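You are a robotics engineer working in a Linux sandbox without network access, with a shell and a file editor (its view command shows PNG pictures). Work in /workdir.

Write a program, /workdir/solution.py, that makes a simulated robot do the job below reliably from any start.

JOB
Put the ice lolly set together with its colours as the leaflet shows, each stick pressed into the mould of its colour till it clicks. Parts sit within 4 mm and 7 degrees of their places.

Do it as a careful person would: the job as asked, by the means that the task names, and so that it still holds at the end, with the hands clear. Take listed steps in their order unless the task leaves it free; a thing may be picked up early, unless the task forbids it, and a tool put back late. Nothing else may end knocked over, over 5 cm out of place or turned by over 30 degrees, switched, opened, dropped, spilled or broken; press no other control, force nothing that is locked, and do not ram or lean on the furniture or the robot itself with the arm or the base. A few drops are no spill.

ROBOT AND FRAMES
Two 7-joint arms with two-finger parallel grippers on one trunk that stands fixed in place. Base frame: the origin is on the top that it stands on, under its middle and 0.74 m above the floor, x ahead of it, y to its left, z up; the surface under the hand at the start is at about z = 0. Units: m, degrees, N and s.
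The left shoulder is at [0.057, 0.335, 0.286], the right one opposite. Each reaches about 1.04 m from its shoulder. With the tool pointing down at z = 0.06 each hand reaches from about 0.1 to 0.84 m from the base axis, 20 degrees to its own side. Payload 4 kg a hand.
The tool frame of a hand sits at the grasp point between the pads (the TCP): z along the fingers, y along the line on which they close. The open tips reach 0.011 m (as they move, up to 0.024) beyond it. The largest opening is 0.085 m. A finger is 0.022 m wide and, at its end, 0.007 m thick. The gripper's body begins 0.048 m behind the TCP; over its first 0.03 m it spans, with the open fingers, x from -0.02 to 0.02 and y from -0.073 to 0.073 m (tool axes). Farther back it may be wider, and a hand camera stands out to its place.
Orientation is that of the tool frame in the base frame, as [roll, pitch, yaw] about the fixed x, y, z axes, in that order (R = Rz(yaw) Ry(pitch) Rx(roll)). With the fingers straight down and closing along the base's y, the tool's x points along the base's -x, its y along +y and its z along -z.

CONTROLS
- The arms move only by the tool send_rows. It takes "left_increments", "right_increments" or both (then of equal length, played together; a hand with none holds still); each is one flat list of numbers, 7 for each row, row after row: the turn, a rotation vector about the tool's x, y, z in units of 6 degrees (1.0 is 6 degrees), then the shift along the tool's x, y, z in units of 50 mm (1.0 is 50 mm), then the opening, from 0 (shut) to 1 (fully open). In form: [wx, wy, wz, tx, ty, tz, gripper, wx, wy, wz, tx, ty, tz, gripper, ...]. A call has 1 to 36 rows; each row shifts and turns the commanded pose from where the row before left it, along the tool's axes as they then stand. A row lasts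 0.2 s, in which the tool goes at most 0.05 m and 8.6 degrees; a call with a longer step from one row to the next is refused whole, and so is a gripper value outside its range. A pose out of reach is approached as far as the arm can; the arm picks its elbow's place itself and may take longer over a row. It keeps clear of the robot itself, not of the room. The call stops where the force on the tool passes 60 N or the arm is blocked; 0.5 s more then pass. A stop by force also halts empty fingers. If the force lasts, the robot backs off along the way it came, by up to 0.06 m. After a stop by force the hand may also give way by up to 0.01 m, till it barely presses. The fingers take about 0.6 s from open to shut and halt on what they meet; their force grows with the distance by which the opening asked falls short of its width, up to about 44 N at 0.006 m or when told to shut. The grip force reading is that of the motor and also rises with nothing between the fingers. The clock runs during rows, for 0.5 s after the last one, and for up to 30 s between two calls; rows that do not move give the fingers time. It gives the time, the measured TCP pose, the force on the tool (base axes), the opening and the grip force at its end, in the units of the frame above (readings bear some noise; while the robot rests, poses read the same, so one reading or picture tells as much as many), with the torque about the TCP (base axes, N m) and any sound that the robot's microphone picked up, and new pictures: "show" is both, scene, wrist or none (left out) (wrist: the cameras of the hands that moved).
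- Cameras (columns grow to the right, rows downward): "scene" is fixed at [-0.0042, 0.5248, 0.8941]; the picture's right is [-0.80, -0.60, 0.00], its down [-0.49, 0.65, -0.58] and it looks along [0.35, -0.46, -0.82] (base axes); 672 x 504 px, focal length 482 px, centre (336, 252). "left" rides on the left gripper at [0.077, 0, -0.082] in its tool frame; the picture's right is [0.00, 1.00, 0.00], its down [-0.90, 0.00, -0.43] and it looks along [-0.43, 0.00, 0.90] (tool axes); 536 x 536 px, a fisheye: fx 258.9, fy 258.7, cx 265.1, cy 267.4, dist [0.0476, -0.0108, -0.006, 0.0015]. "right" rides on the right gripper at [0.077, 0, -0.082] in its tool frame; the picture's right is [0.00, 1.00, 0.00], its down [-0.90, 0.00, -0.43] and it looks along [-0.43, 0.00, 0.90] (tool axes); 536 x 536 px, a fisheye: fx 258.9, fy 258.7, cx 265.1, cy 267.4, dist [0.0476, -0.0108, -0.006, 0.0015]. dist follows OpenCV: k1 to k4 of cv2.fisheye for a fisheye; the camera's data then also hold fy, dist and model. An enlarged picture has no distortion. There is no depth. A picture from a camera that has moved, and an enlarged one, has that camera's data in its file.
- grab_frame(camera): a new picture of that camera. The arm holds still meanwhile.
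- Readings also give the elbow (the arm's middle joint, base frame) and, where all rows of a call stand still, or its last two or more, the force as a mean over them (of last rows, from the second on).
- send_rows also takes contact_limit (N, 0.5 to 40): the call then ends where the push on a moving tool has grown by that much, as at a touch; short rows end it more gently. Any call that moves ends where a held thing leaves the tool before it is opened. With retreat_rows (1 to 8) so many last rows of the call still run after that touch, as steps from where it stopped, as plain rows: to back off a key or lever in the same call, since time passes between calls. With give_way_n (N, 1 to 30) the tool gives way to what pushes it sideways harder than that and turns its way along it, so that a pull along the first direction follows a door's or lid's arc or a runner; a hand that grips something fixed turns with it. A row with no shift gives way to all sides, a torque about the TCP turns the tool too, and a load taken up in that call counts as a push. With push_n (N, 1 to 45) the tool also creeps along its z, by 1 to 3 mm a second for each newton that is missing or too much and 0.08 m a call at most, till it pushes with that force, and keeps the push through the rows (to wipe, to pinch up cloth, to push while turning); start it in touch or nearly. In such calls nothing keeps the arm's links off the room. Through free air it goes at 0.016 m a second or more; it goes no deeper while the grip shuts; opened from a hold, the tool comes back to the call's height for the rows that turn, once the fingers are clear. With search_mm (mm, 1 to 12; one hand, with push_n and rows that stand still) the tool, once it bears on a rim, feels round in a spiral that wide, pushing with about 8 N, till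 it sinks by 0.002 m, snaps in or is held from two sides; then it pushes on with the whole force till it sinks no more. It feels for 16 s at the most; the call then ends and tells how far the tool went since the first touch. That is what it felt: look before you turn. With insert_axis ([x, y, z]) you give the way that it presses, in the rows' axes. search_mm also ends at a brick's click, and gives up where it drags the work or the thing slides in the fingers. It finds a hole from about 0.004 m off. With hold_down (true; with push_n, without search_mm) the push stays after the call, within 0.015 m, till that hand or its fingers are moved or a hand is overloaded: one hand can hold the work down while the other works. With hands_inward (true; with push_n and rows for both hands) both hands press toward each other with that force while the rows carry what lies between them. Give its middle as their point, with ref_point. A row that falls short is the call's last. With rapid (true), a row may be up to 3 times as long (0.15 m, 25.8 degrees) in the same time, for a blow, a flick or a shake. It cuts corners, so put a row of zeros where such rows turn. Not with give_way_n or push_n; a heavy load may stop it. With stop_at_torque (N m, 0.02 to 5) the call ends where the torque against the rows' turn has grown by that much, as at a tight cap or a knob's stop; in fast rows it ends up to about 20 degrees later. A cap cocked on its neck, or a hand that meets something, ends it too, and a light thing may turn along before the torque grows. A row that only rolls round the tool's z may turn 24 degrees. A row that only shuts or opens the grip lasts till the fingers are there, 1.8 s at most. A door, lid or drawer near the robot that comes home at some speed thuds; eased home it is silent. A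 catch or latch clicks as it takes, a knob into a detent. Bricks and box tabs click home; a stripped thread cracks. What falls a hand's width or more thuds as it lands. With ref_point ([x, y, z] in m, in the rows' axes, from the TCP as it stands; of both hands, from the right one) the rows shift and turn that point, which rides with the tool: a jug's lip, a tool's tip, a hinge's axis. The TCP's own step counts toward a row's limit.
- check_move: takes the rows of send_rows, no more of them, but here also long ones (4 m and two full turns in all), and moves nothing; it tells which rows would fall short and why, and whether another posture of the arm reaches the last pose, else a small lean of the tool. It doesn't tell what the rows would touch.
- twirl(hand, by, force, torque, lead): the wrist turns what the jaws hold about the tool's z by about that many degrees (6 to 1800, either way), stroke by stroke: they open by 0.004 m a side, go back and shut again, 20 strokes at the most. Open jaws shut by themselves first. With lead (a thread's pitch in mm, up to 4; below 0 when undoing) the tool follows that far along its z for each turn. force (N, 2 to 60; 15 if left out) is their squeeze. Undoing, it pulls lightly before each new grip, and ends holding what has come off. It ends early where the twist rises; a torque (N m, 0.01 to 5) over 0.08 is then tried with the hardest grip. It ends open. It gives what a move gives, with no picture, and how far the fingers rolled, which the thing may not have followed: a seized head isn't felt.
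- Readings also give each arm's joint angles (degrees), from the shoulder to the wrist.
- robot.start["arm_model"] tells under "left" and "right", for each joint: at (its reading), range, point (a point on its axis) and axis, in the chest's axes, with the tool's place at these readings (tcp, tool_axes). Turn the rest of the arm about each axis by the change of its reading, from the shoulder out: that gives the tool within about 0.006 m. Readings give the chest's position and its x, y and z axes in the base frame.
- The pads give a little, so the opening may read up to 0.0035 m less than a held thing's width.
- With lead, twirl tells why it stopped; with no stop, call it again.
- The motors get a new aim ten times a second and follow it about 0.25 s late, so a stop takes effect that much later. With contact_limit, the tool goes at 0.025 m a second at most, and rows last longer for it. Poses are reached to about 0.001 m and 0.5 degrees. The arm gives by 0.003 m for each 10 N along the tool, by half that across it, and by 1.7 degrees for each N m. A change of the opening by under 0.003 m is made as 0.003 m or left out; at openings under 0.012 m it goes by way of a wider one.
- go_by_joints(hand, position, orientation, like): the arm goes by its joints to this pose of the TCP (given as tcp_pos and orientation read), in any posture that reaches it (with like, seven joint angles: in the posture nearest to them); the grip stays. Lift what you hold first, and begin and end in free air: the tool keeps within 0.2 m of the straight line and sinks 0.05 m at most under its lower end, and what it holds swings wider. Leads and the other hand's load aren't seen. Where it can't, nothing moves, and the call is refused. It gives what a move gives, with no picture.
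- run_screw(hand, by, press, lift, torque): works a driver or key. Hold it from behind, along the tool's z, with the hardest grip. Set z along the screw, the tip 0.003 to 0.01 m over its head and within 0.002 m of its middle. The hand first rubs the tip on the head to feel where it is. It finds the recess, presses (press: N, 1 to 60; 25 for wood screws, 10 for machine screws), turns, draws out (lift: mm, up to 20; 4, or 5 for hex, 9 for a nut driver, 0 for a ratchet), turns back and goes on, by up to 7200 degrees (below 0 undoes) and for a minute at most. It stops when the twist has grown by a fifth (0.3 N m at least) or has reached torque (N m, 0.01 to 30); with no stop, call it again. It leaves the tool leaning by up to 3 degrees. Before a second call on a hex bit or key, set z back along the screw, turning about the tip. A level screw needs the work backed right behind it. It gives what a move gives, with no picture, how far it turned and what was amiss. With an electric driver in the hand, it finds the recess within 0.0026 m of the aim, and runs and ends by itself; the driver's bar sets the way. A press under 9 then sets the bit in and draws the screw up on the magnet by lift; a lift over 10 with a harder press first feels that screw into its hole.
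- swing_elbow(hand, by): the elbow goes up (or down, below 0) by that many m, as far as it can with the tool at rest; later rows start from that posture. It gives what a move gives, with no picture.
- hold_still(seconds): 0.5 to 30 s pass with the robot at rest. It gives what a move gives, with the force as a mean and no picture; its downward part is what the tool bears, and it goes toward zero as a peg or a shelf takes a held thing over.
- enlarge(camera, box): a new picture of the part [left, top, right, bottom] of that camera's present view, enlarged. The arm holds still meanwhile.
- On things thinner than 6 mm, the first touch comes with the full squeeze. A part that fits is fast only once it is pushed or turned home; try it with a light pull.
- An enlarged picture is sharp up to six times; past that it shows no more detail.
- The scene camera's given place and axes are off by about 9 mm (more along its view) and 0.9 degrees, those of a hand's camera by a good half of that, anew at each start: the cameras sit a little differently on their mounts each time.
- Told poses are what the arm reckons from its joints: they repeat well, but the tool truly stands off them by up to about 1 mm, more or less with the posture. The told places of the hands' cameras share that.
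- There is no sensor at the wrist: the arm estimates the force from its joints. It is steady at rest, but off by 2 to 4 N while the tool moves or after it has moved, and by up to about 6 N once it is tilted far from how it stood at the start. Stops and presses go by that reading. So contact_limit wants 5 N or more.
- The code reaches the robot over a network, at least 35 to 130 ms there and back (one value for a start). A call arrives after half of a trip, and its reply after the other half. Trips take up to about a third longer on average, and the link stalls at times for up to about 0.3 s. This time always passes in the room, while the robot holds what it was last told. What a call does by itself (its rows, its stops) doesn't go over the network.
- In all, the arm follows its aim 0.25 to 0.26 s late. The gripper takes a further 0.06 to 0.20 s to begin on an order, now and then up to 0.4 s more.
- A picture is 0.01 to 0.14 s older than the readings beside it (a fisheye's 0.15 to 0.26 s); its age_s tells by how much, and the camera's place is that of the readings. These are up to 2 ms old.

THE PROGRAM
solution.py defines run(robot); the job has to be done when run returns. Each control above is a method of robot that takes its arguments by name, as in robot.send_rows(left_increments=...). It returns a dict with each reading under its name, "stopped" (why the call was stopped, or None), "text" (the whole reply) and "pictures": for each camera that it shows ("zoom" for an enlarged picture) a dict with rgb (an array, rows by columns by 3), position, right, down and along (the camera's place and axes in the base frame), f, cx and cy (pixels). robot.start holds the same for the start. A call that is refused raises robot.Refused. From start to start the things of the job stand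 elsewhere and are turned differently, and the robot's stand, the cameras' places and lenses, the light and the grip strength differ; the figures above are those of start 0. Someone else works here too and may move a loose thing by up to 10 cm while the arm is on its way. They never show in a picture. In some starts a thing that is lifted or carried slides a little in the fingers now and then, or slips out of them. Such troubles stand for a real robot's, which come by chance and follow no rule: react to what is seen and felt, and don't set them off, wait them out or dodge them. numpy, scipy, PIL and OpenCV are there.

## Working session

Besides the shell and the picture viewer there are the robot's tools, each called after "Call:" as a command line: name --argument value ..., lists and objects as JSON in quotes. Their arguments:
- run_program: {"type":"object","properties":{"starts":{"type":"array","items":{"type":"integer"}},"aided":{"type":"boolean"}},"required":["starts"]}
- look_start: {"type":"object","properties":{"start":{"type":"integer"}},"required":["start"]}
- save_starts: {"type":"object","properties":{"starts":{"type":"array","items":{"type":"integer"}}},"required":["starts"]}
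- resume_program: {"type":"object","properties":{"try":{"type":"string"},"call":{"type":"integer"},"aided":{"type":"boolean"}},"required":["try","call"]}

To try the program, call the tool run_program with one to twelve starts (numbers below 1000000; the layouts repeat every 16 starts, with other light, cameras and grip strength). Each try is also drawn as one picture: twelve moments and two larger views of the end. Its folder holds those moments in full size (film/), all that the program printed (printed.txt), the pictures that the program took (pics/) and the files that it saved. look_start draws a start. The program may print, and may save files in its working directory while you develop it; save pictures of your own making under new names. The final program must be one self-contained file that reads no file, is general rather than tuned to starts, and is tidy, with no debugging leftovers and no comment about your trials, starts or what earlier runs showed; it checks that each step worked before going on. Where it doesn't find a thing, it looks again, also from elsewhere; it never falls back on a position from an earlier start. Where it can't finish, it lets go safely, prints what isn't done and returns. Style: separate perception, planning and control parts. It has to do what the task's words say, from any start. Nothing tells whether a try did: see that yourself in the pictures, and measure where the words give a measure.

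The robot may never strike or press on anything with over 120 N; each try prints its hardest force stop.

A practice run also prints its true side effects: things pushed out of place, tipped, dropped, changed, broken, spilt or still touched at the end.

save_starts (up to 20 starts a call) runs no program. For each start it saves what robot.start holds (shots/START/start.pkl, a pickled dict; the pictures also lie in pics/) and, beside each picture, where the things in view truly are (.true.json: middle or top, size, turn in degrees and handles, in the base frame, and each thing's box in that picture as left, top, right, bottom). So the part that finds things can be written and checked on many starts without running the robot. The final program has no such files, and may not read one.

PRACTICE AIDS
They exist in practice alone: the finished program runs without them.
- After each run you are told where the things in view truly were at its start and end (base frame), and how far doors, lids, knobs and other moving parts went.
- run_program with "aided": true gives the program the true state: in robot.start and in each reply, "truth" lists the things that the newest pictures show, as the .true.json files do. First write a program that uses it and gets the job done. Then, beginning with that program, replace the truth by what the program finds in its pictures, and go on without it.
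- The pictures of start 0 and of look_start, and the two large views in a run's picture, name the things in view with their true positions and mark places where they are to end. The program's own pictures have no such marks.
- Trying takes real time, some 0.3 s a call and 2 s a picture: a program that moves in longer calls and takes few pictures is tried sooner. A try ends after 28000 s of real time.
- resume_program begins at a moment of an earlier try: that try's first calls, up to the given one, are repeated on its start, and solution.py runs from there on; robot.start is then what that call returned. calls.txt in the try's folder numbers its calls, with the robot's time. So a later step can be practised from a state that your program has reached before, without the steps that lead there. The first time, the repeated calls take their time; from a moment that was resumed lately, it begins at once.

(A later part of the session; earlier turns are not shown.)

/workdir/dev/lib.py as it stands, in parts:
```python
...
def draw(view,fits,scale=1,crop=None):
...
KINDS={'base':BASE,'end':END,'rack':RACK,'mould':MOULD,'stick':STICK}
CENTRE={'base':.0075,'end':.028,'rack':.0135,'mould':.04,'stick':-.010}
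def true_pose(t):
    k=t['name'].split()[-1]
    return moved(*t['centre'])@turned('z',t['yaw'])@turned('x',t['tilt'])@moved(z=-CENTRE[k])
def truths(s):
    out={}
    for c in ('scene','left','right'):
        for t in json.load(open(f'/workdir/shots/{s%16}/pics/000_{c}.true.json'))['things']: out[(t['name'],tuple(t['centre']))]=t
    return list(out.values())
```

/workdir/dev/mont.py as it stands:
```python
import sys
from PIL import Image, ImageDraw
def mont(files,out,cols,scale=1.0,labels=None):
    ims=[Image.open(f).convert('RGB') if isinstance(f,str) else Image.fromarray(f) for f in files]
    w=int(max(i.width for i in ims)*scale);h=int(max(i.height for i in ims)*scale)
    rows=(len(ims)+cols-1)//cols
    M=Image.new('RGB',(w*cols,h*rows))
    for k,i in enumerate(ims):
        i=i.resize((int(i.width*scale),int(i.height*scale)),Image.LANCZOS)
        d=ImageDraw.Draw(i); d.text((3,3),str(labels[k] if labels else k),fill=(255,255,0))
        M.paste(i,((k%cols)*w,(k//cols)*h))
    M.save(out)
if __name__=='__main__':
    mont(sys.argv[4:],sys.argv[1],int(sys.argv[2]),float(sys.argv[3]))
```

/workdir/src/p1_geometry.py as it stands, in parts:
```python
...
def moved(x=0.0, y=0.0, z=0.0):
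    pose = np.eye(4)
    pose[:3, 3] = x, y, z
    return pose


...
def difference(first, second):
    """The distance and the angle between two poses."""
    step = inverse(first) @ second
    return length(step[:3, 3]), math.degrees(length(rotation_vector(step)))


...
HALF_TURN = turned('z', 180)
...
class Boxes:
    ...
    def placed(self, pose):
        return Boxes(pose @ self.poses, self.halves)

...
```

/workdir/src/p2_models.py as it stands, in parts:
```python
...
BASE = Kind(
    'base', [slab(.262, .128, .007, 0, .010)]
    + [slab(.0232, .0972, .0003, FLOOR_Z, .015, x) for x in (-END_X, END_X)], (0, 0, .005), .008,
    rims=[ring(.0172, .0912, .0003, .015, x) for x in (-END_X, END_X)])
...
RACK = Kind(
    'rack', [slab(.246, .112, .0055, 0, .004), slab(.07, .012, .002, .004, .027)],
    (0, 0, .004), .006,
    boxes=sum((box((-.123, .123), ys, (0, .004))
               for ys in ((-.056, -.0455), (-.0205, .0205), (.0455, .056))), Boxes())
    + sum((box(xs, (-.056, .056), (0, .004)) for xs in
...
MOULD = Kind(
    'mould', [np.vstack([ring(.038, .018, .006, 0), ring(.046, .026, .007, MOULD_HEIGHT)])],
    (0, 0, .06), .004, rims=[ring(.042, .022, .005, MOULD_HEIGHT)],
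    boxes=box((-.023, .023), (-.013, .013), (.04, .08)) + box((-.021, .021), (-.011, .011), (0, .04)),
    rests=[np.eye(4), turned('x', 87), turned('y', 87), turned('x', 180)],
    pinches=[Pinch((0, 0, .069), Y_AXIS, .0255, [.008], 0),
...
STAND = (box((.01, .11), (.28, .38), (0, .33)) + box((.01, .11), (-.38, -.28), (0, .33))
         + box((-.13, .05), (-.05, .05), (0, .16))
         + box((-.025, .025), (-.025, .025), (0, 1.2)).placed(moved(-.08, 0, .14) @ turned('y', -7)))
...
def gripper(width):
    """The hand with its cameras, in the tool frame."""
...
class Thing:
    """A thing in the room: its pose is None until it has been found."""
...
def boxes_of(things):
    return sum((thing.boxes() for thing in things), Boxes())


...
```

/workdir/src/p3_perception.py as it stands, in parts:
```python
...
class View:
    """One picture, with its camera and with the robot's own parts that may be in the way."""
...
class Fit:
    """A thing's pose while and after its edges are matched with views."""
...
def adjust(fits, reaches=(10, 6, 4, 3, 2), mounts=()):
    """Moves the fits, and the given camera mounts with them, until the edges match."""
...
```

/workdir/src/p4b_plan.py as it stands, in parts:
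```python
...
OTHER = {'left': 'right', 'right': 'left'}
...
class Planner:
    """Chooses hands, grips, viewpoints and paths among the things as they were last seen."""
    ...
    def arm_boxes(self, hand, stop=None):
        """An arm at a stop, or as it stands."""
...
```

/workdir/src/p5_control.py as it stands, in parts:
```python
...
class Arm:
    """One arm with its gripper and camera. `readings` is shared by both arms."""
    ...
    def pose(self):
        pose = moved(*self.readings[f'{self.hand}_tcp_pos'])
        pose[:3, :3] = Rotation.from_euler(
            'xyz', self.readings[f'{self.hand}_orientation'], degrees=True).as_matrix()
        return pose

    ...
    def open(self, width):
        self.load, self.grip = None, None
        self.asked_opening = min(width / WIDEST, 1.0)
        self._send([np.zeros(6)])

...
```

Call:
run_program --starts '[8,9,10,11,12,13,14,15]' --aided true

```text
start 8: the program ran to its end; ended at 83 s after 31 calls; force stops 0; side effects: none; picture: runs/010_start8/film.png
truly, at the start (base frame, m): lolly stand base middle [0.278, -0.23, 0.008], turned -176.0 degrees; stand end middle [0.345, -0.058, 0.028], turned 4.0 degrees; stand end middle [0.336, -0.366, 0.028], turned 154.0 degrees; mould rack middle [0.238, -0.574, 0.014], turned -8.0 degrees; red lolly mould middle [0.521, -0.025, 0.04], turned -167.0 degrees; orange lolly mould middle [0.265, -0.062, 0.04], turned -149.0 degrees; yellow lolly mould middle [0.58, 0.118, 0.04], turned 61.0 degrees; green lolly mould middle [0.455, 0.137, 0.04], turned -25.0 degrees; blue lolly mould middle [0.497, -0.097, 0.04], turned 106.0 degrees; purple lolly mould middle [0.334, 0.081, 0.04], turned -6.0 degrees; red lolly stick middle [0.551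, -0.673, 0.016], turned 48.0 degrees; orange lolly stick middle [0.651, -0.578, 0.018], turned -168.0 degrees; yellow lolly stick middle [0.587, -0.319, 0.018], turned -41.0 degrees; green lolly stick middle [0.491, -0.231, 0.018], turned 18.0 degrees; blue lolly stick middle [0.578, -0.456, 0.018], turned -103.0 degrees; purple lolly stick middle [0.472, -0.356, 0.018], turned -92.0 degrees
truly, at the end (base frame, m): lolly stand base middle [0.278, -0.23, 0.008], turned -176.0 degrees; stand end middle [0.345, -0.058, 0.028], turned 4.0 degrees; stand end middle [0.336, -0.366, 0.028], turned 154.0 degrees; mould rack middle [0.238, -0.574, 0.014], turned -8.0 degrees; red lolly mould middle [0.521, -0.025, 0.04], turned -167.0 degrees; orange lolly mould middle [0.265, -0.062, 0.04], turned -149.0 degrees; yellow lolly mould middle [0.58, 0.118, 0.04], turned 61.0 degrees; green lolly mould middle [0.455, 0.137, 0.04], turned -25.0 degrees; blue lolly mould middle [0.497, -0.097, 0.04], turned 106.0 degrees; purple lolly mould middle [0.334, 0.081, 0.04], turned -6.0 degrees; red lolly stick middle [0.551, -0.673, 0.016], turned 48.0 degrees; orange lolly stick middle [0.651, -0.578, 0.018], turned -168.0 degrees; yellow lolly stick middle [0.587, -0.319, 0.018], turned -41.0 degrees; green lolly stick middle [0.491, -0.231, 0.018], turned 18.0 degrees; blue lolly stick middle [0.578, -0.456, 0.018], turned -103.0 degrees; purple lolly stick middle [0.472, -0.356, 0.018], turned -92.0 degrees

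start 9: the program ran to its end; ended at 98 s after 31 calls; force stops 0; side effects: none; picture: runs/010_start9/film.png
truly, at the start (base frame, m): lolly stand base middle [0.274, 0.106, 0.008], turned -95.0 degrees; stand end middle [0.414, 0.082, 0.028], turned 10.0 degrees; stand end middle [0.477, 0.026, 0.028], turned 148.0 degrees; mould rack middle [0.27, -0.168, 0.014], turned -92.0 degrees; red lolly mould middle [0.424, 0.222, 0.04], turned 91.0 degrees; orange lolly mould middle [0.325, 0.452, 0.04], turned -114.0 degrees; yellow lolly mould middle [0.347, 0.281, 0.04], turned 150.0 degrees; green lolly mould middle [0.304, 0.348, 0.04], turned -30.0 degrees; blue lolly mould middle [0.236, 0.342, 0.04], turned -42.0 degrees; purple lolly mould middle [0.45, 0.551, 0.04], turned -162.0 degrees; red lolly stick middle [0.516, -0.112, 0.018], turned -139.0 degrees; orange lolly stick middle [0.509, -0.3, 0.018], turned 112.0 degrees; yellow lolly stick middle [0.516, 0.228, 0.018], turned 75.0 degrees; green lolly stick middle [0.543, -0.213, 0.018], turned 179.0 degrees; blue lolly stick middle [0.12, -0.08, 0.018], turned 94.0 degrees; purple lolly stick middle [0.392, -0.313, 0.018], turned -81.0 degrees
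truly, at the end (base frame, m): lolly stand base middle [0.274, 0.106, 0.008], turned -95.0 degrees; stand end middle [0.414, 0.082, 0.028], turned 10.0 degrees; stand end middle [0.477, 0.026, 0.028], turned 148.0 degrees; mould rack middle [0.27, -0.168, 0.014], turned -92.0 degrees; red lolly mould middle [0.424, 0.222, 0.04], turned 91.0 degrees; orange lolly mould middle [0.325, 0.452, 0.04], turned -114.0 degrees; yellow lolly mould middle [0.347, 0.281, 0.04], turned 150.0 degrees; green lolly mould middle [0.304, 0.348, 0.04], turned -30.0 degrees; blue lolly mould middle [0.236, 0.342, 0.04], turned -42.0 degrees; purple lolly mould middle [0.45, 0.551, 0.04], turned -162.0 degrees; red lolly stick middle [0.516, -0.112, 0.018], turned -139.0 degrees; orange lolly stick middle [0.509, -0.3, 0.018], turned 112.0 degrees; yellow lolly stick middle [0.516, 0.228, 0.018], turned 75.0 degrees; green lolly stick middle [0.543, -0.213, 0.018], turned 179.0 degrees; blue lolly stick middle [0.12, -0.08, 0.018], turned 94.0 degrees; purple lolly stick middle [0.392, -0.313, 0.018], turned -81.0 degrees

start 10: the program ran to its end; ended at 95 s after 31 calls; force stops 0; side effects: none; picture: runs/010_start10/film.png
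truly, at the start (base frame, m): lolly stand base middle [0.228, 0.18, 0.008], turned -98.0 degrees; stand end middle [0.459, 0.366, 0.028], turned 145.0 degrees; stand end middle [0.343, 0.084, 0.028], turned 7.0 degrees; mould rack middle [0.195, -0.133, 0.014], turned 120.0 degrees; red lolly mould middle [0.365, 0.527, 0.04], turned 68.0 degrees; orange lolly mould middle [0.476, 0.543, 0.04], turned 175.0 degrees; yellow lolly mould middle [0.358, 0.243, 0.04], turned 102.0 degrees; green lolly mould middle [0.523, 0.462, 0.04], turned -19.0 degrees; blue lolly mould middle [0.565, 0.275, 0.04], turned 71.0 degrees; purple lolly mould middle [0.482, 0.218, 0.04], turned 104.0 degrees; red lolly stick middle [0.562, -0.073, 0.018], turned 159.0 degrees; orange lolly stick middle [0.405, -0.23, 0.018], turned -117.0 degrees; yellow lolly stick middle [0.508, -0.242, 0.018], turned 130.0 degrees; green lolly stick middle [0.425, 0.048, 0.018], turned 7.0 degrees; blue lolly stick middle [0.545, 0.067, 0.018], turned 74.0 degrees; purple lolly stick middle [0.663, -0.157, 0.018], turned 95.0 degrees
truly, at the end (base frame, m): lolly stand base middle [0.228, 0.18, 0.008], turned -98.0 degrees; stand end middle [0.459, 0.366, 0.028], turned 145.0 degrees; stand end middle [0.343, 0.084, 0.028], turned 7.0 degrees; mould rack middle [0.195, -0.133, 0.014], turned 120.0 degrees; red lolly mould middle [0.365, 0.527, 0.04], turned 68.0 degrees; orange lolly mould middle [0.476, 0.543, 0.04], turned 175.0 degrees; yellow lolly mould middle [0.358, 0.243, 0.04], turned 102.0 degrees; green lolly mould middle [0.523, 0.462, 0.04], turned -19.0 degrees; blue lolly mould middle [0.565, 0.275, 0.04], turned 71.0 degrees; purple lolly mould middle [0.482, 0.218, 0.04],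 turned 104.0 degrees; red lolly stick middle [0.562, -0.073, 0.018], turned 159.0 degrees; orange lolly stick middle [0.405, -0.23, 0.018], turned -117.0 degrees; yellow lolly stick middle [0.508, -0.242, 0.018], turned 130.0 degrees; green lolly stick middle [0.425, 0.048, 0.018], turned 7.0 degrees; blue lolly stick middle [0.545, 0.067, 0.018], turned 74.0 degrees; purple lolly stick middle [0.663, -0.157, 0.018], turned 95.0 degrees

start 11: the program ran to its end; ended at 94 s after 31 calls; force stops 0; side effects: none; picture: runs/010_start11/film.png
truly, at the start (base frame, m): lolly stand base middle [0.22, 0.025, 0.008], turned 3.0 degrees; stand end middle [0.342, 0.362, 0.028], turned 65.0 degrees; stand end middle [0.404, 0.146, 0.028], turned 175.0 degrees; mould rack middle [0.178, -0.189, 0.014], turned -4.0 degrees; red lolly mould middle [0.513, 0.305, 0.04], turned -67.0 degrees; orange lolly mould middle [0.463, 0.411, 0.04], turned -88.0 degrees; yellow lolly mould middle [0.166, 0.133, 0.04], turned 23.0 degrees; green lolly mould middle [0.372, 0.237, 0.04], turned 54.0 degrees; blue lolly mould middle [0.456, 0.297, 0.04], turned -90.0 degrees; purple lolly mould middle [0.482, 0.224, 0.04], turned -58.0 degrees; red lolly stick middle [0.45, -0.082, 0.018], turned 118.0 degrees; orange lolly stick middle [0.579, -0.292, 0.018], turned -42.0 degrees; yellow lolly stick middle [0.528, -0.068, 0.018], turned -6.0 degrees; green lolly stick middle [0.388, -0.067, 0.018], turned 79.0 degrees; blue lolly stick middle [0.524, -0.256, 0.018], turned -172.0 degrees; purple lolly stick middle [0.51, -0.143, 0.018], turned -128.0 degrees
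truly, at the end (base frame, m): lolly stand base middle [0.22, 0.025, 0.008], turned 3.0 degrees; stand end middle [0.342, 0.362, 0.028], turned 65.0 degrees; stand end middle [0.404, 0.146, 0.028], turned 175.0 degrees; mould rack middle [0.178, -0.189, 0.014], turned -4.0 degrees; red lolly mould middle [0.513, 0.305, 0.04], turned -67.0 degrees; orange lolly mould middle [0.463, 0.411, 0.04], turned -88.0 degrees; yellow lolly mould middle [0.166, 0.133, 0.04], turned 23.0 degrees; green lolly mould middle [0.372, 0.237, 0.04], turned 54.0 degrees; blue lolly mould middle [0.456, 0.297, 0.04], turned -90.0 degrees; purple lolly mould middle [0.482, 0.224, 0.04], turned -58.0 degrees; red lolly stick middle [0.45, -0.082, 0.018], turned 118.0 degrees; orange lolly stick middle [0.579, -0.292, 0.018], turned -42.0 degrees; yellow lolly stick middle [0.528, -0.068, 0.018], turned -6.0 degrees; green lolly stick middle [0.388, -0.067, 0.018], turned 79.0 degrees; blue lolly stick middle [0.524, -0.256, 0.018], turned -172.0 degrees; purple lolly stick middle [0.51, -0.143, 0.018], turned -128.0 degrees

start 12: the program ran to its end; ended at 95 s after 31 calls; force stops 0; side effects: none; picture: runs/010_start12/film.png
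truly, at the start (base frame, m): lolly stand base middle [0.364, -0.109, 0.008], turned 128.0 degrees; stand end middle [0.169, 0.244, 0.028], turned -65.0 degrees; stand end middle [0.149, 0.094, 0.028], turned 175.0 degrees; mould rack middle [0.668, -0.148, 0.014], turned -113.0 degrees; red lolly mould middle [0.096, -0.068, 0.04], turned -143.0 degrees; orange lolly mould middle [-0.034, 0.187, 0.04], turned 96.0 degrees; yellow lolly mould middle [0.4, 0.071, 0.04], turned -174.0 degrees; green lolly mould middle [0.088, 0.104, 0.04], turned -138.0 degrees; blue lolly mould middle [0.044, 0.214, 0.04], turned -170.0 degrees; purple lolly mould middle [0.19, -0.05, 0.04], turned 121.0 degrees; red lolly stick middle [0.793, 0.076, 0.018], turned -37.0 degrees; orange lolly stick middle [0.613, 0.234, 0.018], turned -104.0 degrees; yellow lolly stick middle [0.334, 0.211, 0.018], turned -142.0 degrees; green lolly stick middle [0.736, 0.304, 0.018], turned -178.0 degrees; blue lolly stick middle [0.487, 0.174, 0.018], turned -146.0 degrees; purple lolly stick middle [0.567, 0.039, 0.018], turned -96.0 degrees
truly, at the end (base frame, m): lolly stand base middle [0.364, -0.109, 0.008], turned 128.0 degrees; stand end middle [0.169, 0.244, 0.028], turned -65.0 degrees; stand end middle [0.149, 0.094, 0.028], turned 175.0 degrees; mould rack middle [0.668, -0.148, 0.014], turned -113.0 degrees; red lolly mould middle [0.096, -0.068, 0.04], turned -143.0 degrees; orange lolly mould middle [-0.034, 0.187, 0.04], turned 96.0 degrees; yellow lolly mould middle [0.4, 0.071, 0.04], turned -174.0 degrees; green lolly mould middle [0.088, 0.104, 0.04], turned -138.0 degrees; blue lolly mould middle [0.044, 0.214, 0.04], turned -170.0 degrees; purple lolly mould middle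 [0.19, -0.05, 0.04], turned 121.0 degrees; red lolly stick middle [0.793, 0.076, 0.018], turned -37.0 degrees; orange lolly stick middle [0.613, 0.234, 0.018], turned -104.0 degrees; yellow lolly stick middle [0.334, 0.211, 0.018], turned -142.0 degrees; green lolly stick middle [0.736, 0.304, 0.018], turned -178.0 degrees; blue lolly stick middle [0.487, 0.174, 0.018], turned -146.0 degrees; purple lolly stick middle [0.567, 0.039, 0.018], turned -96.0 degrees

start 13: the program ran to its end; ended at 96 s after 31 calls; force stops 0; side effects: none; picture: runs/010_start13/film.png
truly, at the start (base frame, m): lolly stand base middle [0.283, 0.059, 0.008], turned -87.0 degrees; stand end middle [0.629, 0.378, 0.028], turned -177.0 degrees; stand end middle [0.532, -0.023, 0.028], turned -177.0 degrees; mould rack middle [0.209, -0.259, 0.014], turned -89.0 degrees; red lolly mould middle [0.454, 0.328, 0.04], turned -23.0 degrees; orange lolly mould middle [0.42, 0.427, 0.04], turned -52.0 degrees; yellow lolly mould middle [0.343, 0.267, 0.04], turned -97.0 degrees; green lolly mould middle [0.581, 0.499, 0.04], turned 18.0 degrees; blue lolly mould middle [0.412, 0.506, 0.04], turned 31.0 degrees; purple lolly mould middle [0.54, 0.283, 0.04], turned -89.0 degrees; red lolly stick middle [0.499, -0.277, 0.052], turned -90.0 degrees; orange lolly stick middle [0.584, -0.32, 0.018], turned 44.0 degrees; yellow lolly stick middle [0.573, -0.205, 0.018], turned 12.0 degrees; green lolly stick middle [0.435, 0.208, 0.018], turned 64.0 degrees; blue lolly stick middle [0.421, -0.01, 0.018], turned -104.0 degrees; purple lolly stick middle [0.336, -0.269, 0.018], turned -42.0 degrees
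truly, at the end (base frame, m): lolly stand base middle [0.283, 0.059, 0.008], turned -87.0 degrees; stand end middle [0.629, 0.378, 0.028], turned -177.0 degrees; stand end middle [0.532, -0.023, 0.028], turned -177.0 degrees; mould rack middle [0.209, -0.259, 0.014], turned -89.0 degrees; red lolly mould middle [0.454, 0.328, 0.04], turned -23.0 degrees; orange lolly mould middle [0.42, 0.427, 0.04], turned -52.0 degrees; yellow lolly mould middle [0.343, 0.267, 0.04], turned -97.0 degrees; green lolly mould middle [0.581, 0.499, 0.04], turned 18.0 degrees; blue lolly mould middle [0.412, 0.506, 0.04], turned 31.0 degrees; purple lolly mould middle [0.54, 0.283, 0.04], turned -89.0 degrees; red lolly stick middle [0.499, -0.277, 0.052], turned -90.0 degrees; orange lolly stick middle [0.584, -0.32, 0.018], turned 44.0 degrees; yellow lolly stick middle [0.573, -0.205, 0.018], turned 12.0 degrees; green lolly stick middle [0.435, 0.208, 0.018], turned 64.0 degrees; blue lolly stick middle [0.421, -0.01, 0.018], turned -104.0 degrees; purple lolly stick middle [0.336, -0.269, 0.018], turned -42.0 degrees

start 14: the program ran to its end; ended at 95 s after 31 calls; force stops 0; side effects: none; picture: runs/010_start14/film.png
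truly, at the start (base frame, m): lolly stand base middle [0.25, 0.122, 0.008], turned -8.0 degrees; stand end middle [0.284, 0.309, 0.028], turned -99.0 degrees; stand end middle [0.472, 0.181, 0.028], turned 147.0 degrees; mould rack middle [0.227, -0.253, 0.014], turned 79.0 degrees; red lolly mould middle [0.493, 0.31, 0.04], turned 47.0 degrees; orange lolly mould middle [0.199, 0.337, 0.04], turned -66.0 degrees; yellow lolly mould middle [0.383, 0.269, 0.04], turned 135.0 degrees; green lolly mould middle [0.298, 0.391, 0.04], turned 20.0 degrees; blue lolly mould middle [0.558, 0.188, 0.04], turned -93.0 degrees; purple lolly mould middle [0.538, 0.413, 0.04], turned -125.0 degrees; red lolly stick middle [0.573, -0.191, 0.018], turned 35.0 degrees; orange lolly stick middle [0.562, -0.123, 0.018], turned 14.0 degrees; yellow lolly stick middle [0.37, -0.059, 0.018], turned 105.0 degrees; green lolly stick middle [0.463, -0.355, 0.018], turned 116.0 degrees; blue lolly stick middle [0.556, -0.303, 0.018], turned 1.0 degrees; purple lolly stick middle [0.469, 0.058, 0.018], turned 137.0 degrees
truly, at the end (base frame, m): lolly stand base middle [0.25, 0.122, 0.008], turned -8.0 degrees; stand end middle [0.284, 0.309, 0.028], turned -99.0 degrees; stand end middle [0.472, 0.181, 0.028], turned 147.0 degrees; mould rack middle [0.227, -0.253, 0.014], turned 79.0 degrees; red lolly mould middle [0.493, 0.31, 0.04], turned 47.0 degrees; orange lolly mould middle [0.199, 0.337, 0.04], turned -66.0 degrees; yellow lolly mould middle [0.383, 0.269, 0.04], turned 135.0 degrees; green lolly mould middle [0.298, 0.391, 0.04], turned 20.0 degrees; blue lolly mould middle [0.558, 0.188, 0.04], turned -93.0 degrees; purple lolly mould middle [0.538, 0.413, 0.04], turned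 -125.0 degrees; red lolly stick middle [0.573, -0.191, 0.018], turned 35.0 degrees; orange lolly stick middle [0.562, -0.123, 0.018], turned 14.0 degrees; yellow lolly stick middle [0.37, -0.059, 0.018], turned 105.0 degrees; green lolly stick middle [0.463, -0.355, 0.018], turned 116.0 degrees; blue lolly stick middle [0.556, -0.303, 0.018], turned 1.0 degrees; purple lolly stick middle [0.469, 0.058, 0.018], turned 137.0 degrees

start 15: the program ran to its end; ended at 95 s after 31 calls; force stops 0; side effects: none; picture: runs/010_start15/film.png
truly, at the start (base frame, m): lolly stand base middle [0.181, 0.131, 0.008], turned -75.0 degrees; stand end middle [0.494, -0.042, 0.028], turned -105.0 degrees; stand end middle [0.419, 0.205, 0.028], turned 14.0 degrees; mould rack middle [0.15, -0.13, 0.014], turned -4.0 degrees; red lolly mould middle [0.429, 0.441, 0.04], turned 117.0 degrees; orange lolly mould middle [0.241, 0.335, 0.04], turned -4.0 degrees; yellow lolly mould middle [0.473, 0.081, 0.04], turned 108.0 degrees; green lolly mould middle [0.543, 0.368, 0.04], turned 173.0 degrees; blue lolly mould middle [0.568, 0.072, 0.04], turned -128.0 degrees; purple lolly mould middle [0.515, 0.235, 0.04], turned 8.0 degrees; red lolly stick middle [0.349, -0.31, 0.018], turned -37.0 degrees; orange lolly stick middle [0.265, -0.293, 0.018], turned 2.0 degrees; yellow lolly stick middle [0.331, -0.007, 0.018], turned -17.0 degrees; green lolly stick middle [0.499, -0.133, 0.052], turned -90.0 degrees; blue lolly stick middle [0.624, -0.303, 0.018], turned -106.0 degrees; purple lolly stick middle [0.627, -0.243, 0.018], turned 30.0 degrees
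truly, at the end (base frame, m): lolly stand base middle [0.181, 0.131, 0.008], turned -75.0 degrees; stand end middle [0.494, -0.042, 0.028], turned -105.0 degrees; stand end middle [0.419, 0.205, 0.028], turned 14.0 degrees; mould rack middle [0.15, -0.13, 0.014], turned -4.0 degrees; red lolly mould middle [0.429, 0.441, 0.04], turned 117.0 degrees; orange lolly mould middle [0.241, 0.335, 0.04], turned -4.0 degrees; yellow lolly mould middle [0.473, 0.081, 0.04], turned 108.0 degrees; green lolly mould middle [0.543, 0.368, 0.04], turned 173.0 degrees; blue lolly mould middle [0.568, 0.072, 0.04], turned -128.0 degrees; purple lolly mould middle [0.515, 0.235, 0.04], turned 8.0 degrees; red lolly stick middle [0.349, -0.31, 0.018], turned -37.0 degrees; orange lolly stick middle [0.265, -0.293, 0.018], turned 2.0 degrees; yellow lolly stick middle [0.331, -0.007, 0.018], turned -17.0 degrees; green lolly stick middle [0.499, -0.133, 0.052], turned -90.0 degrees; blue lolly stick middle [0.624, -0.303, 0.018], turned -106.0 degrees; purple lolly stick middle [0.627, -0.243, 0.018], turned 30.0 degrees
```

```bash
cd /workdir; cat >> dev/lib.py <<'EOF'
def survey(s):
    S=pickle.load(open(glob.glob(f'/workdir/runs/0[01][09]_start{s}/survey.pkl')[0],'rb'))
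    start=pickle.load(open(f'/workdir/shots/{s}/start.pkl','rb'))
    R=dict(start);arms={h:Arm(None,h,R) for h in ('left','right')};P=Planner(start,arms,[]);V=[]
    for d in S:
        R.update(d['R']);h=d['hand']
        v=View(d['pic'],arms[h].mount,STAND+gripper(arms[h].width).placed(arms[h].pose)+P.arm_boxes(OTHER[h]));v.tag=d['tag'];v.hand=h;v.pic=d['pic'];V.append(v)
    return V,arms,P
def true_things(s):
    out=[]
    for t in truths(s):
        w=t['name'].split();k=KINDS[w[-1]];th=Thing(k,{'base':'white','rack':'white','end':'grey'}.get(w[-1],w[0]));th.pose=true_pose(t);th.truth=t;out.append(th)
    return out
def err(a,b,kind):
    c=moved(z=CENTRE[kind.name])
    return min((difference(a@c,b@r@c) for r in (np.eye(4),HALF_TURN)),key=lambda d:d[1])
EOF
cat > /tmp/t5.py <<'EOF'
import sys; sys.path.insert(0,'/workdir/dev')
from lib import *
np.set_printoptions(precision=2,suppress=True,linewidth=200)
out={}
for s in range(16):
    V,arms,P=survey(s);T=true_things(s);t0=time.time()
    M=[a.mount for a in arms.values()]
    F=[Fit(t,t.pose,V,boxes_of(o for o in T if o is not t)) for t in T if t.kind in (BASE,RACK)]
    adjust(F,(14,10,6,4,3),M);e1=[m.error.copy() for m in M]
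    F=[Fit(t,t.pose,V,boxes_of(o for o in T if o is not t)) for t in T if t.kind in (BASE,RACK,MOULD)]
    adjust(F,(4,3,2,2),M)
    sc=np.array([1e3]*3+[57.3]*3)
    print(s,len(T),round(time.time()-t0,1),M[0].error*sc,M[1].error*sc,'d',np.abs((np.array(e1)-[m.error for m in M])*sc).max(0))
    F=[Fit(t,t.pose,V,boxes_of(o for o in T if o is not t)) for t in T]
    for f in F: adjust([f],(4,3,2))
    print('    ',' '.join('%s%.1f/%.1f/%.2f'%(f.thing.kind.name[0],err(f.pose,f.thing.pose,f.thing.kind)[0]*1e3,err(f.pose,f.thing.pose,f.thing.kind)[1],f.quality) for f in sorted(F,key=lambda f:f.thing.kind.name)))
    out[s]=([m.error for m in M],[f.pose for f in F])
pickle.dump(out,open('/tmp/cal.pkl','wb'))
EOF
python3 /tmp/t5.py
```

```text
0 16 1.1 [ 1.06 -1.4  -0.06 -0.07  0.23  0.55] [-0.84 -6.08 -5.91 -0.26 -0.16  0.47] d [0.33 0.73 0.33 0.08 0.03 0.04]
     b1.4/0.0/0.89 e1.4/0.2/0.80 e1.5/0.1/0.79 m2.1/0.7/0.81 m1.2/0.2/0.90 m1.9/1.6/0.86 m1.4/0.9/0.79 m1.5/1.2/0.92 m2.3/1.9/0.79 r0.5/0.1/1.00 s1.0/0.5/0.86 s0.9/0.2/0.89 s1.5/0.2/0.70 s0.9/1.0/0.75 s0.5/1.2/0.77 s0.9/0.8/0.87
1 16 1.1 [-1.11  1.78 -3.72  0.03  0.28 -0.23] [-0.14 -3.27  0.88 -0.06 -0.72 -0.75] d [0.54 0.67 0.1  0.06 0.03 0.06]
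     b1.1/0.3/0.87 e2.3/0.1/0.55 e1.1/0.4/0.74 m1.6/1.1/0.91 m1.6/0.8/0.96 m1.3/0.5/0.81 m1.2/0.3/0.84 m1.8/0.4/0.87 m1.8/0.2/0.89 r0.7/0.1/0.97 s1.0/0.6/0.88 s1.2/0.0/0.80 s0.7/0.9/0.80 s1.1/0.5/0.79 s0.8/0.1/0.80 s1.2/0.4/0.80
2 16 1.2 [ -1.6    3.39 -10.72   0.82  -0.18  -0.45] [-0.57 -0.38  0.61  0.12  0.25 -0.31] d [0.74 1.36 0.31 0.17 0.04 0.19]
     b1.8/0.8/0.86 e3.1/0.4/0.60 e1.9/0.7/0.72 m1.6/2.0/0.73 m3.4/1.3/0.82 m1.5/0.1/0.80 m2.1/0.5/0.77 m1.6/0.7/0.84 m3.6/2.5/0.77 r2.0/0.2/0.95 s1.5/0.0/0.76 s1.0/0.1/0.94 s0.9/0.4/0.81 s0.1/0.5/0.78 s2.2/0.0/0.73 s0.9/1.0/0.74
3 16 1.1 [ 0.15 -0.62 -9.44  0.51  0.17  0.12] [ 1.46  5.42 -2.25  0.02  0.28 -0.17] d [0.26 1.62 0.98 0.17 0.03 0.06]
     b2.1/0.2/0.85 e2.1/0.8/0.59 e1.7/0.2/0.69 m2.9/2.4/0.76 m2.4/1.0/0.88 m0.4/2.9/0.78 m2.4/1.7/0.77 m2.5/1.1/0.78 m3.3/2.8/0.72 r1.6/0.8/0.95 s1.5/0.4/0.69 s0.2/0.2/0.86 s1.4/0.7/0.64 s0.8/0.3/0.62 s2.6/0.1/0.40 s1.5/0.0/0.81
4 16 1.2 [ 1.97 -3.61 -2.91  0.38  0.21  0.01] [ 2.39 -0.42  9.24 -0.67 -0.18 -0.03] d [0.18 0.3  1.23 0.02 0.04 0.14]
     b1.8/0.6/0.90 e1.6/0.6/0.82 e1.6/0.1/0.70 m1.6/0.2/0.90 m2.0/0.6/0.91 m2.1/0.5/0.89 m1.2/1.3/0.86 m2.0/0.5/0.85 m2.4/1.6/0.86 r3.1/0.3/0.94 s1.7/0.3/0.86 s2.2/1.1/0.76 s1.9/0.1/0.81 s1.2/0.7/0.65 s1.5/0.0/0.91 s2.4/0.5/0.67
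5 16 1.0 [-2.15  1.08 -2.77 -0.35 -0.51 -0.13] [-8.5  -1.23 -2.38 -0.25  0.38  0.63] d [0.84 0.41 0.48 0.08 0.08 0.11]
     b0.4/0.2/0.88 e1.3/0.5/0.84 e1.6/0.0/0.70 m0.5/0.3/0.81 m0.5/1.5/0.77 m0.9/0.4/0.85 m1.0/0.5/0.81 m1.1/3.1/0.75 m1.1/1.1/0.80 r1.2/0.2/0.94 s2.1/0.7/0.39 s1.0/0.1/0.87 s0.2/0.4/0.88 s0.5/0.2/0.72 s2.4/0.8/0.85 s0.9/2.1/0.66
6 16 1.2 [ 1.74  2.79 -1.59  0.04  0.11  0.13] [ 1.92  2.14 -0.05 -0.57  0.22  0.11] d [1.   1.31 0.34 0.2  0.13 0.16]
     b0.9/0.1/0.90 e0.4/0.8/0.53 e0.8/0.1/0.65 m1.6/0.4/0.69 m1.1/0.5/0.84 m0.7/0.3/0.85 m0.5/0.9/0.76 m0.8/0.5/0.76 m1.0/0.1/0.67 r0.9/0.0/0.92 s1.0/0.8/0.64 s1.3/0.4/0.91 s0.4/0.4/0.85 s0.3/0.0/0.80 s1.6/0.3/0.95 s3.2/2.6/0.16
7 16 1.1 [  5.83  -0.05 -10.75  -0.26  -0.42  -0.07] [-4.66 -3.92 -1.69  0.17 -0.28 -0.68] d [1.28 0.69 1.15 0.08 0.16 0.14]
     b1.5/0.1/0.88 e1.1/0.4/0.71 e0.3/0.3/0.69 m1.8/0.1/0.85 m1.4/0.5/0.87 m2.0/1.1/0.89 m2.7/3.6/0.82 m1.6/0.5/0.79 m2.1/0.3/0.79 r0.8/0.6/0.91 s0.9/0.2/0.79 s0.4/0.4/0.93 s0.3/0.8/0.84 s0.1/0.6/0.73 s0.7/0.5/0.86 s0.3/0.0/0.72
8 16 1.2 [  4.19   4.26 -12.07   0.05   0.08   0.07] [ 3.01 -4.06  9.57  0.2   0.11  0.04] d [0.96 0.54 0.92 0.09 0.12 0.14]
     b1.3/0.5/0.88 e0.9/0.2/0.83 e2.5/0.1/0.72 m1.2/1.0/0.82 m0.9/0.3/0.84 m1.3/0.4/0.85 m0.5/2.7/0.75 m1.4/0.8/0.84 m1.2/0.7/0.70 r2.3/0.4/1.00 s1.6/0.1/0.70 s1.9/0.6/0.91 s1.1/0.0/0.94 s2.0/0.7/0.88 s2.2/0.1/0.74 s1.4/0.1/0.76
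9 16 1.1 [ 3.37 -1.24  0.22  0.02 -0.08 -0.71] [ 0.88 -0.43  4.23 -0.06 -0.13 -0.03] d [0.21 1.48 0.22 0.17 0.03 0.08]
     b0.5/0.0/0.91 e0.4/0.5/0.81 e0.6/0.4/0.69 m1.2/0.2/0.79 m0.5/1.2/0.83 m0.1/0.9/0.92 m0.4/0.9/0.81 m0.7/0.7/0.78 m0.7/1.0/0.84 r0.7/0.1/0.98 s0.7/0.4/0.66 s1.6/0.1/0.89 s0.9/0.4/0.94 s0.9/0.7/0.83 s1.3/0.3/0.86 s0.8/1.2/0.52
10 16 1.1 [ 0.5   6.89  7.85  0.35 -0.27  0.08] [ 0.19  0.63  4.46  0.01  0.15 -0.15] d [1.02 1.71 0.3  0.19 0.04 0.27]
     b1.3/0.2/0.82 e2.4/0.0/0.69 e1.9/0.5/0.72 m2.4/2.5/0.86 m2.6/0.8/0.90 m1.5/0.3/0.83 m2.4/0.9/0.88 m3.1/1.6/0.85 m3.0/0.8/0.76 r1.0/0.2/0.94 s2.6/0.8/0.63 s1.0/0.1/0.79 s1.8/0.4/0.71 s2.0/0.8/0.76 s2.5/0.2/0.79 s1.6/0.2/0.88
11 16 1.2 [-2.57 -1.07 -7.25  0.06  0.32 -0.44] [ -3.48   0.78 -11.5   -0.07  -0.18  -0.21] d [0.73 1.27 0.56 0.16 0.13 0.11]
     b1.3/0.3/0.90 e2.3/0.7/0.43 e2.0/0.6/0.82 m2.2/1.8/0.84 m2.3/0.1/0.90 m1.7/0.1/0.88 m2.2/0.6/0.80 m1.9/0.4/0.87 m1.5/0.7/0.86 r0.9/0.1/0.98 s0.9/0.1/0.90 s1.2/0.6/0.91 s0.6/0.1/0.91 s0.6/0.8/0.87 s0.7/1.5/0.71 s0.6/0.4/0.73
12 16 1.1 [  0.19  -2.12 -11.34  -0.26  -0.11  -0.26] [-1.56 -0.52 -0.63 -0.11  0.07  0.04] d [0.11 0.55 0.79 0.04 0.03 0.11]
     b1.3/0.0/0.90 e2.6/0.3/0.71 e2.5/0.5/0.54 m1.2/0.4/0.87 m3.4/0.7/0.94 m1.4/0.3/0.79 m1.3/1.7/0.86 m2.3/0.0/0.93 m1.6/0.6/0.79 r1.6/0.1/0.90 s2.9/0.6/0.35 s1.6/0.4/0.92 s2.3/0.5/0.94 s1.9/0.7/0.91 s2.5/0.4/0.88 s1.4/0.2/0.75
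13 16 1.0 [-2.33  2.5   7.71  0.42  0.24 -0.23] [  1.47   3.96 -10.82   0.4    0.35  -0.27] d [1.14 2.17 0.23 0.2  0.17 0.17]
     b2.9/0.1/0.87 e2.5/0.3/0.69 e0.8/0.1/0.64 m2.5/0.4/0.73 m2.9/1.5/0.85 m1.7/0.9/0.76 m2.9/1.4/0.76 m2.8/3.8/0.78 m2.6/1.3/0.72 r1.7/0.0/0.89 s1.0/1.3/0.63 s1.1/0.4/0.90 s0.1/0.6/0.73 s2.4/0.3/0.87 s1.5/0.4/0.68 s1.4/1.2/0.64
14 16 1.1 [ 0.2  -3.9  -0.38 -0.01  0.34  0.19] [ 3.13 -1.33  4.88 -0.24  0.1  -0.14] d [1.6  0.93 1.   0.12 0.18 0.09]
     b1.8/0.6/0.85 e2.8/0.6/0.66 e1.9/0.3/0.68 m2.5/2.5/0.88 m2.5/0.8/0.75 m2.4/0.6/0.86 m2.5/0.7/0.80 m1.6/0.5/0.86 m2.5/2.5/0.82 r1.8/0.4/0.91 s0.9/0.4/0.80 s1.8/0.1/0.84 s1.5/0.2/0.88 s0.6/0.2/0.33 s1.0/0.3/0.46 s1.9/0.0/0.83
15 16 1.2 [-2.49 -4.34  5.21  0.09 -0.19 -0.1 ] [ 0.53  1.36 -1.32 -0.37  0.16 -0.7 ] d [1.05 0.53 1.51 0.07 0.16 0.16]
     b2.6/0.0/0.82 e1.1/0.3/0.77 e2.5/0.1/0.61 m2.1/2.0/0.86 m3.0/1.5/0.82 m1.7/0.7/0.90 m2.4/0.9/0.82 m1.5/0.0/0.86 m2.5/0.6/0.81 r1.7/0.5/0.94 s0.7/1.0/0.76 s0.4/1.3/0.81 s2.0/0.0/0.82 s1.3/1.0/0.64 s1.0/0.2/0.80 s1.3/0.3/0.80
```

```bash
cd /workdir; cat > /tmp/t6.py <<'EOF'
import sys; sys.path.insert(0,'/workdir/dev')
from lib import *
np.set_printoptions(precision=1,suppress=True,linewidth=200)
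C=pickle.load(open('/tmp/cal.pkl','rb'))
for s in (3,10,13):
    V,arms,P=survey(s);T=true_things(s)
    for a,e in zip(arms.values(),C[s][0]): a.mount.error=e
    for h in ('left','right'):
        Vh=[v for v in V if v.hand==h]
        F=[Fit(t,t.pose,Vh,boxes_of(o for o in T if o is not t)) for t in T if t.kind in (BASE,RACK,MOULD)]
        for f in F: adjust([f],(4,3,2))
        print(s,h,' '.join(f.thing.kind.name[0]+str((f.pose[:2,3]-f.thing.pose[:2,3])*1e3) for f in F))
    b=[t for t in T if t.kind is BASE][0];o=[]
    for v in V:
        f=Fit(b,b.pose,[v],boxes_of(o for o in T if o is not b));adjust([f],(4,3,2));o.append(v.hand[0]+str((f.pose[:2,3]-b.pose[:2,3])*1e3))
    print('  base by view',' '.join(o))
F=[Fit(t,p,V,boxes_of(o for o in T if o is not t)) for t,p in zip(T,C[s][1])]
mont([draw(V[i],F,2)[:700,150:950] for i in (3,6,7,13)],'view/a.png',2,1)
EOF
python3 /tmp/t6.py
```

```text
3 left b[-0.1  3. ] r[0.3 2.9] m[1.5 2.7] m[0.8 2.5] m[0.5 1.6] m[1.8 1.4] m[1.  2.5] m[1.1 3.4]
3 right b[-0.5  0.4] r[-1.8  0.5] m[0.6 1.6] m[ 0.3 -0. ] m[-0.8 -0.9] m[ 1.9 -0.6] m[0.8 1. ] m[0.9 1.7]
  base by view l[-0.7  3.3] r[-1.3  0.8] r[-0.2  1.7] r[-2.4  0.6] r[-1.1  0.7] r[-0.2 -0.2] r[-0.4  0.6] r[-0.3  0.1] r[-0.1  2.4] l[-0.7  3.2] l[-0.4  3.4] l[0.1 3.2] l[0.7 2.3] l[-0.6  2.8] l[1.2 2.7] l[-2.   3.1]
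10 left b[ 0.8 -1.8] r[ 0.6 -2.4] m[ 2.4 -1.3] m[ 2.5 -1.1] m[ 1.3 -1.2] m[ 1.9 -1.5] m[ 2.8 -2.1] m[ 2.4 -2.4]
10 right b[ 1.1 -0.1] r[ 0.4 -0.2] m[1.8 1.4] m[2.3 0.7] m[1.1 0.2] m[ 1.5 -1. ] m[2.2 0. ] m[ 1.8 -0.2]
  base by view l[-0.9 -0.6] r[ 1.1 -0.6] r[ 2.1 -0.5] r[-2.7  0.2] r[1.  1.2] r[ 1.3 -0.6] r[-1.8  0.2] r[-1.1  0.9] r[-1.6  0.8] l[ 0.5 -1.3] l[-1.2 -1.5] l[ 1.4 -0.8] l[-1.2 -2.4] l[-3.  -1.9] l[ 1.6 -2.1] l[ 0.8 -0.8]
13 left b[-3.2  1.1] r[-1.6  0.7] m[-2.8  0.7] m[-2.3  2.1] m[-1.7  0.6] m[-3.   1.2] m[-3.3  0.6] m[-2.4  1.6]
13 right b[-2.  -0.1] r[-1.4 -1.7] m[-1.9  0.3] m[-1.1 -0.3] m[-0.9 -0.7] m[-1.9  1.6] m[-2.  -0.8] m[-1.2  1.6]
  base by view l[-3.5  1. ] r[-2.8 -1.5] r[ 0.  -1.2] r[-3.7 -0.9] r[-3.1  0.1] r[ 1.  -1.5] r[-2.1 -2.6] r[-1.6  0.5] r[-3.3  0. ] l[-2.5  1.3] l[-4.7 -0.3] l[-2.2  2.1] l[-3.   1.2] l[-3.9  1.1] l[-3.1  1. ] l[-3.6  1.2]
```

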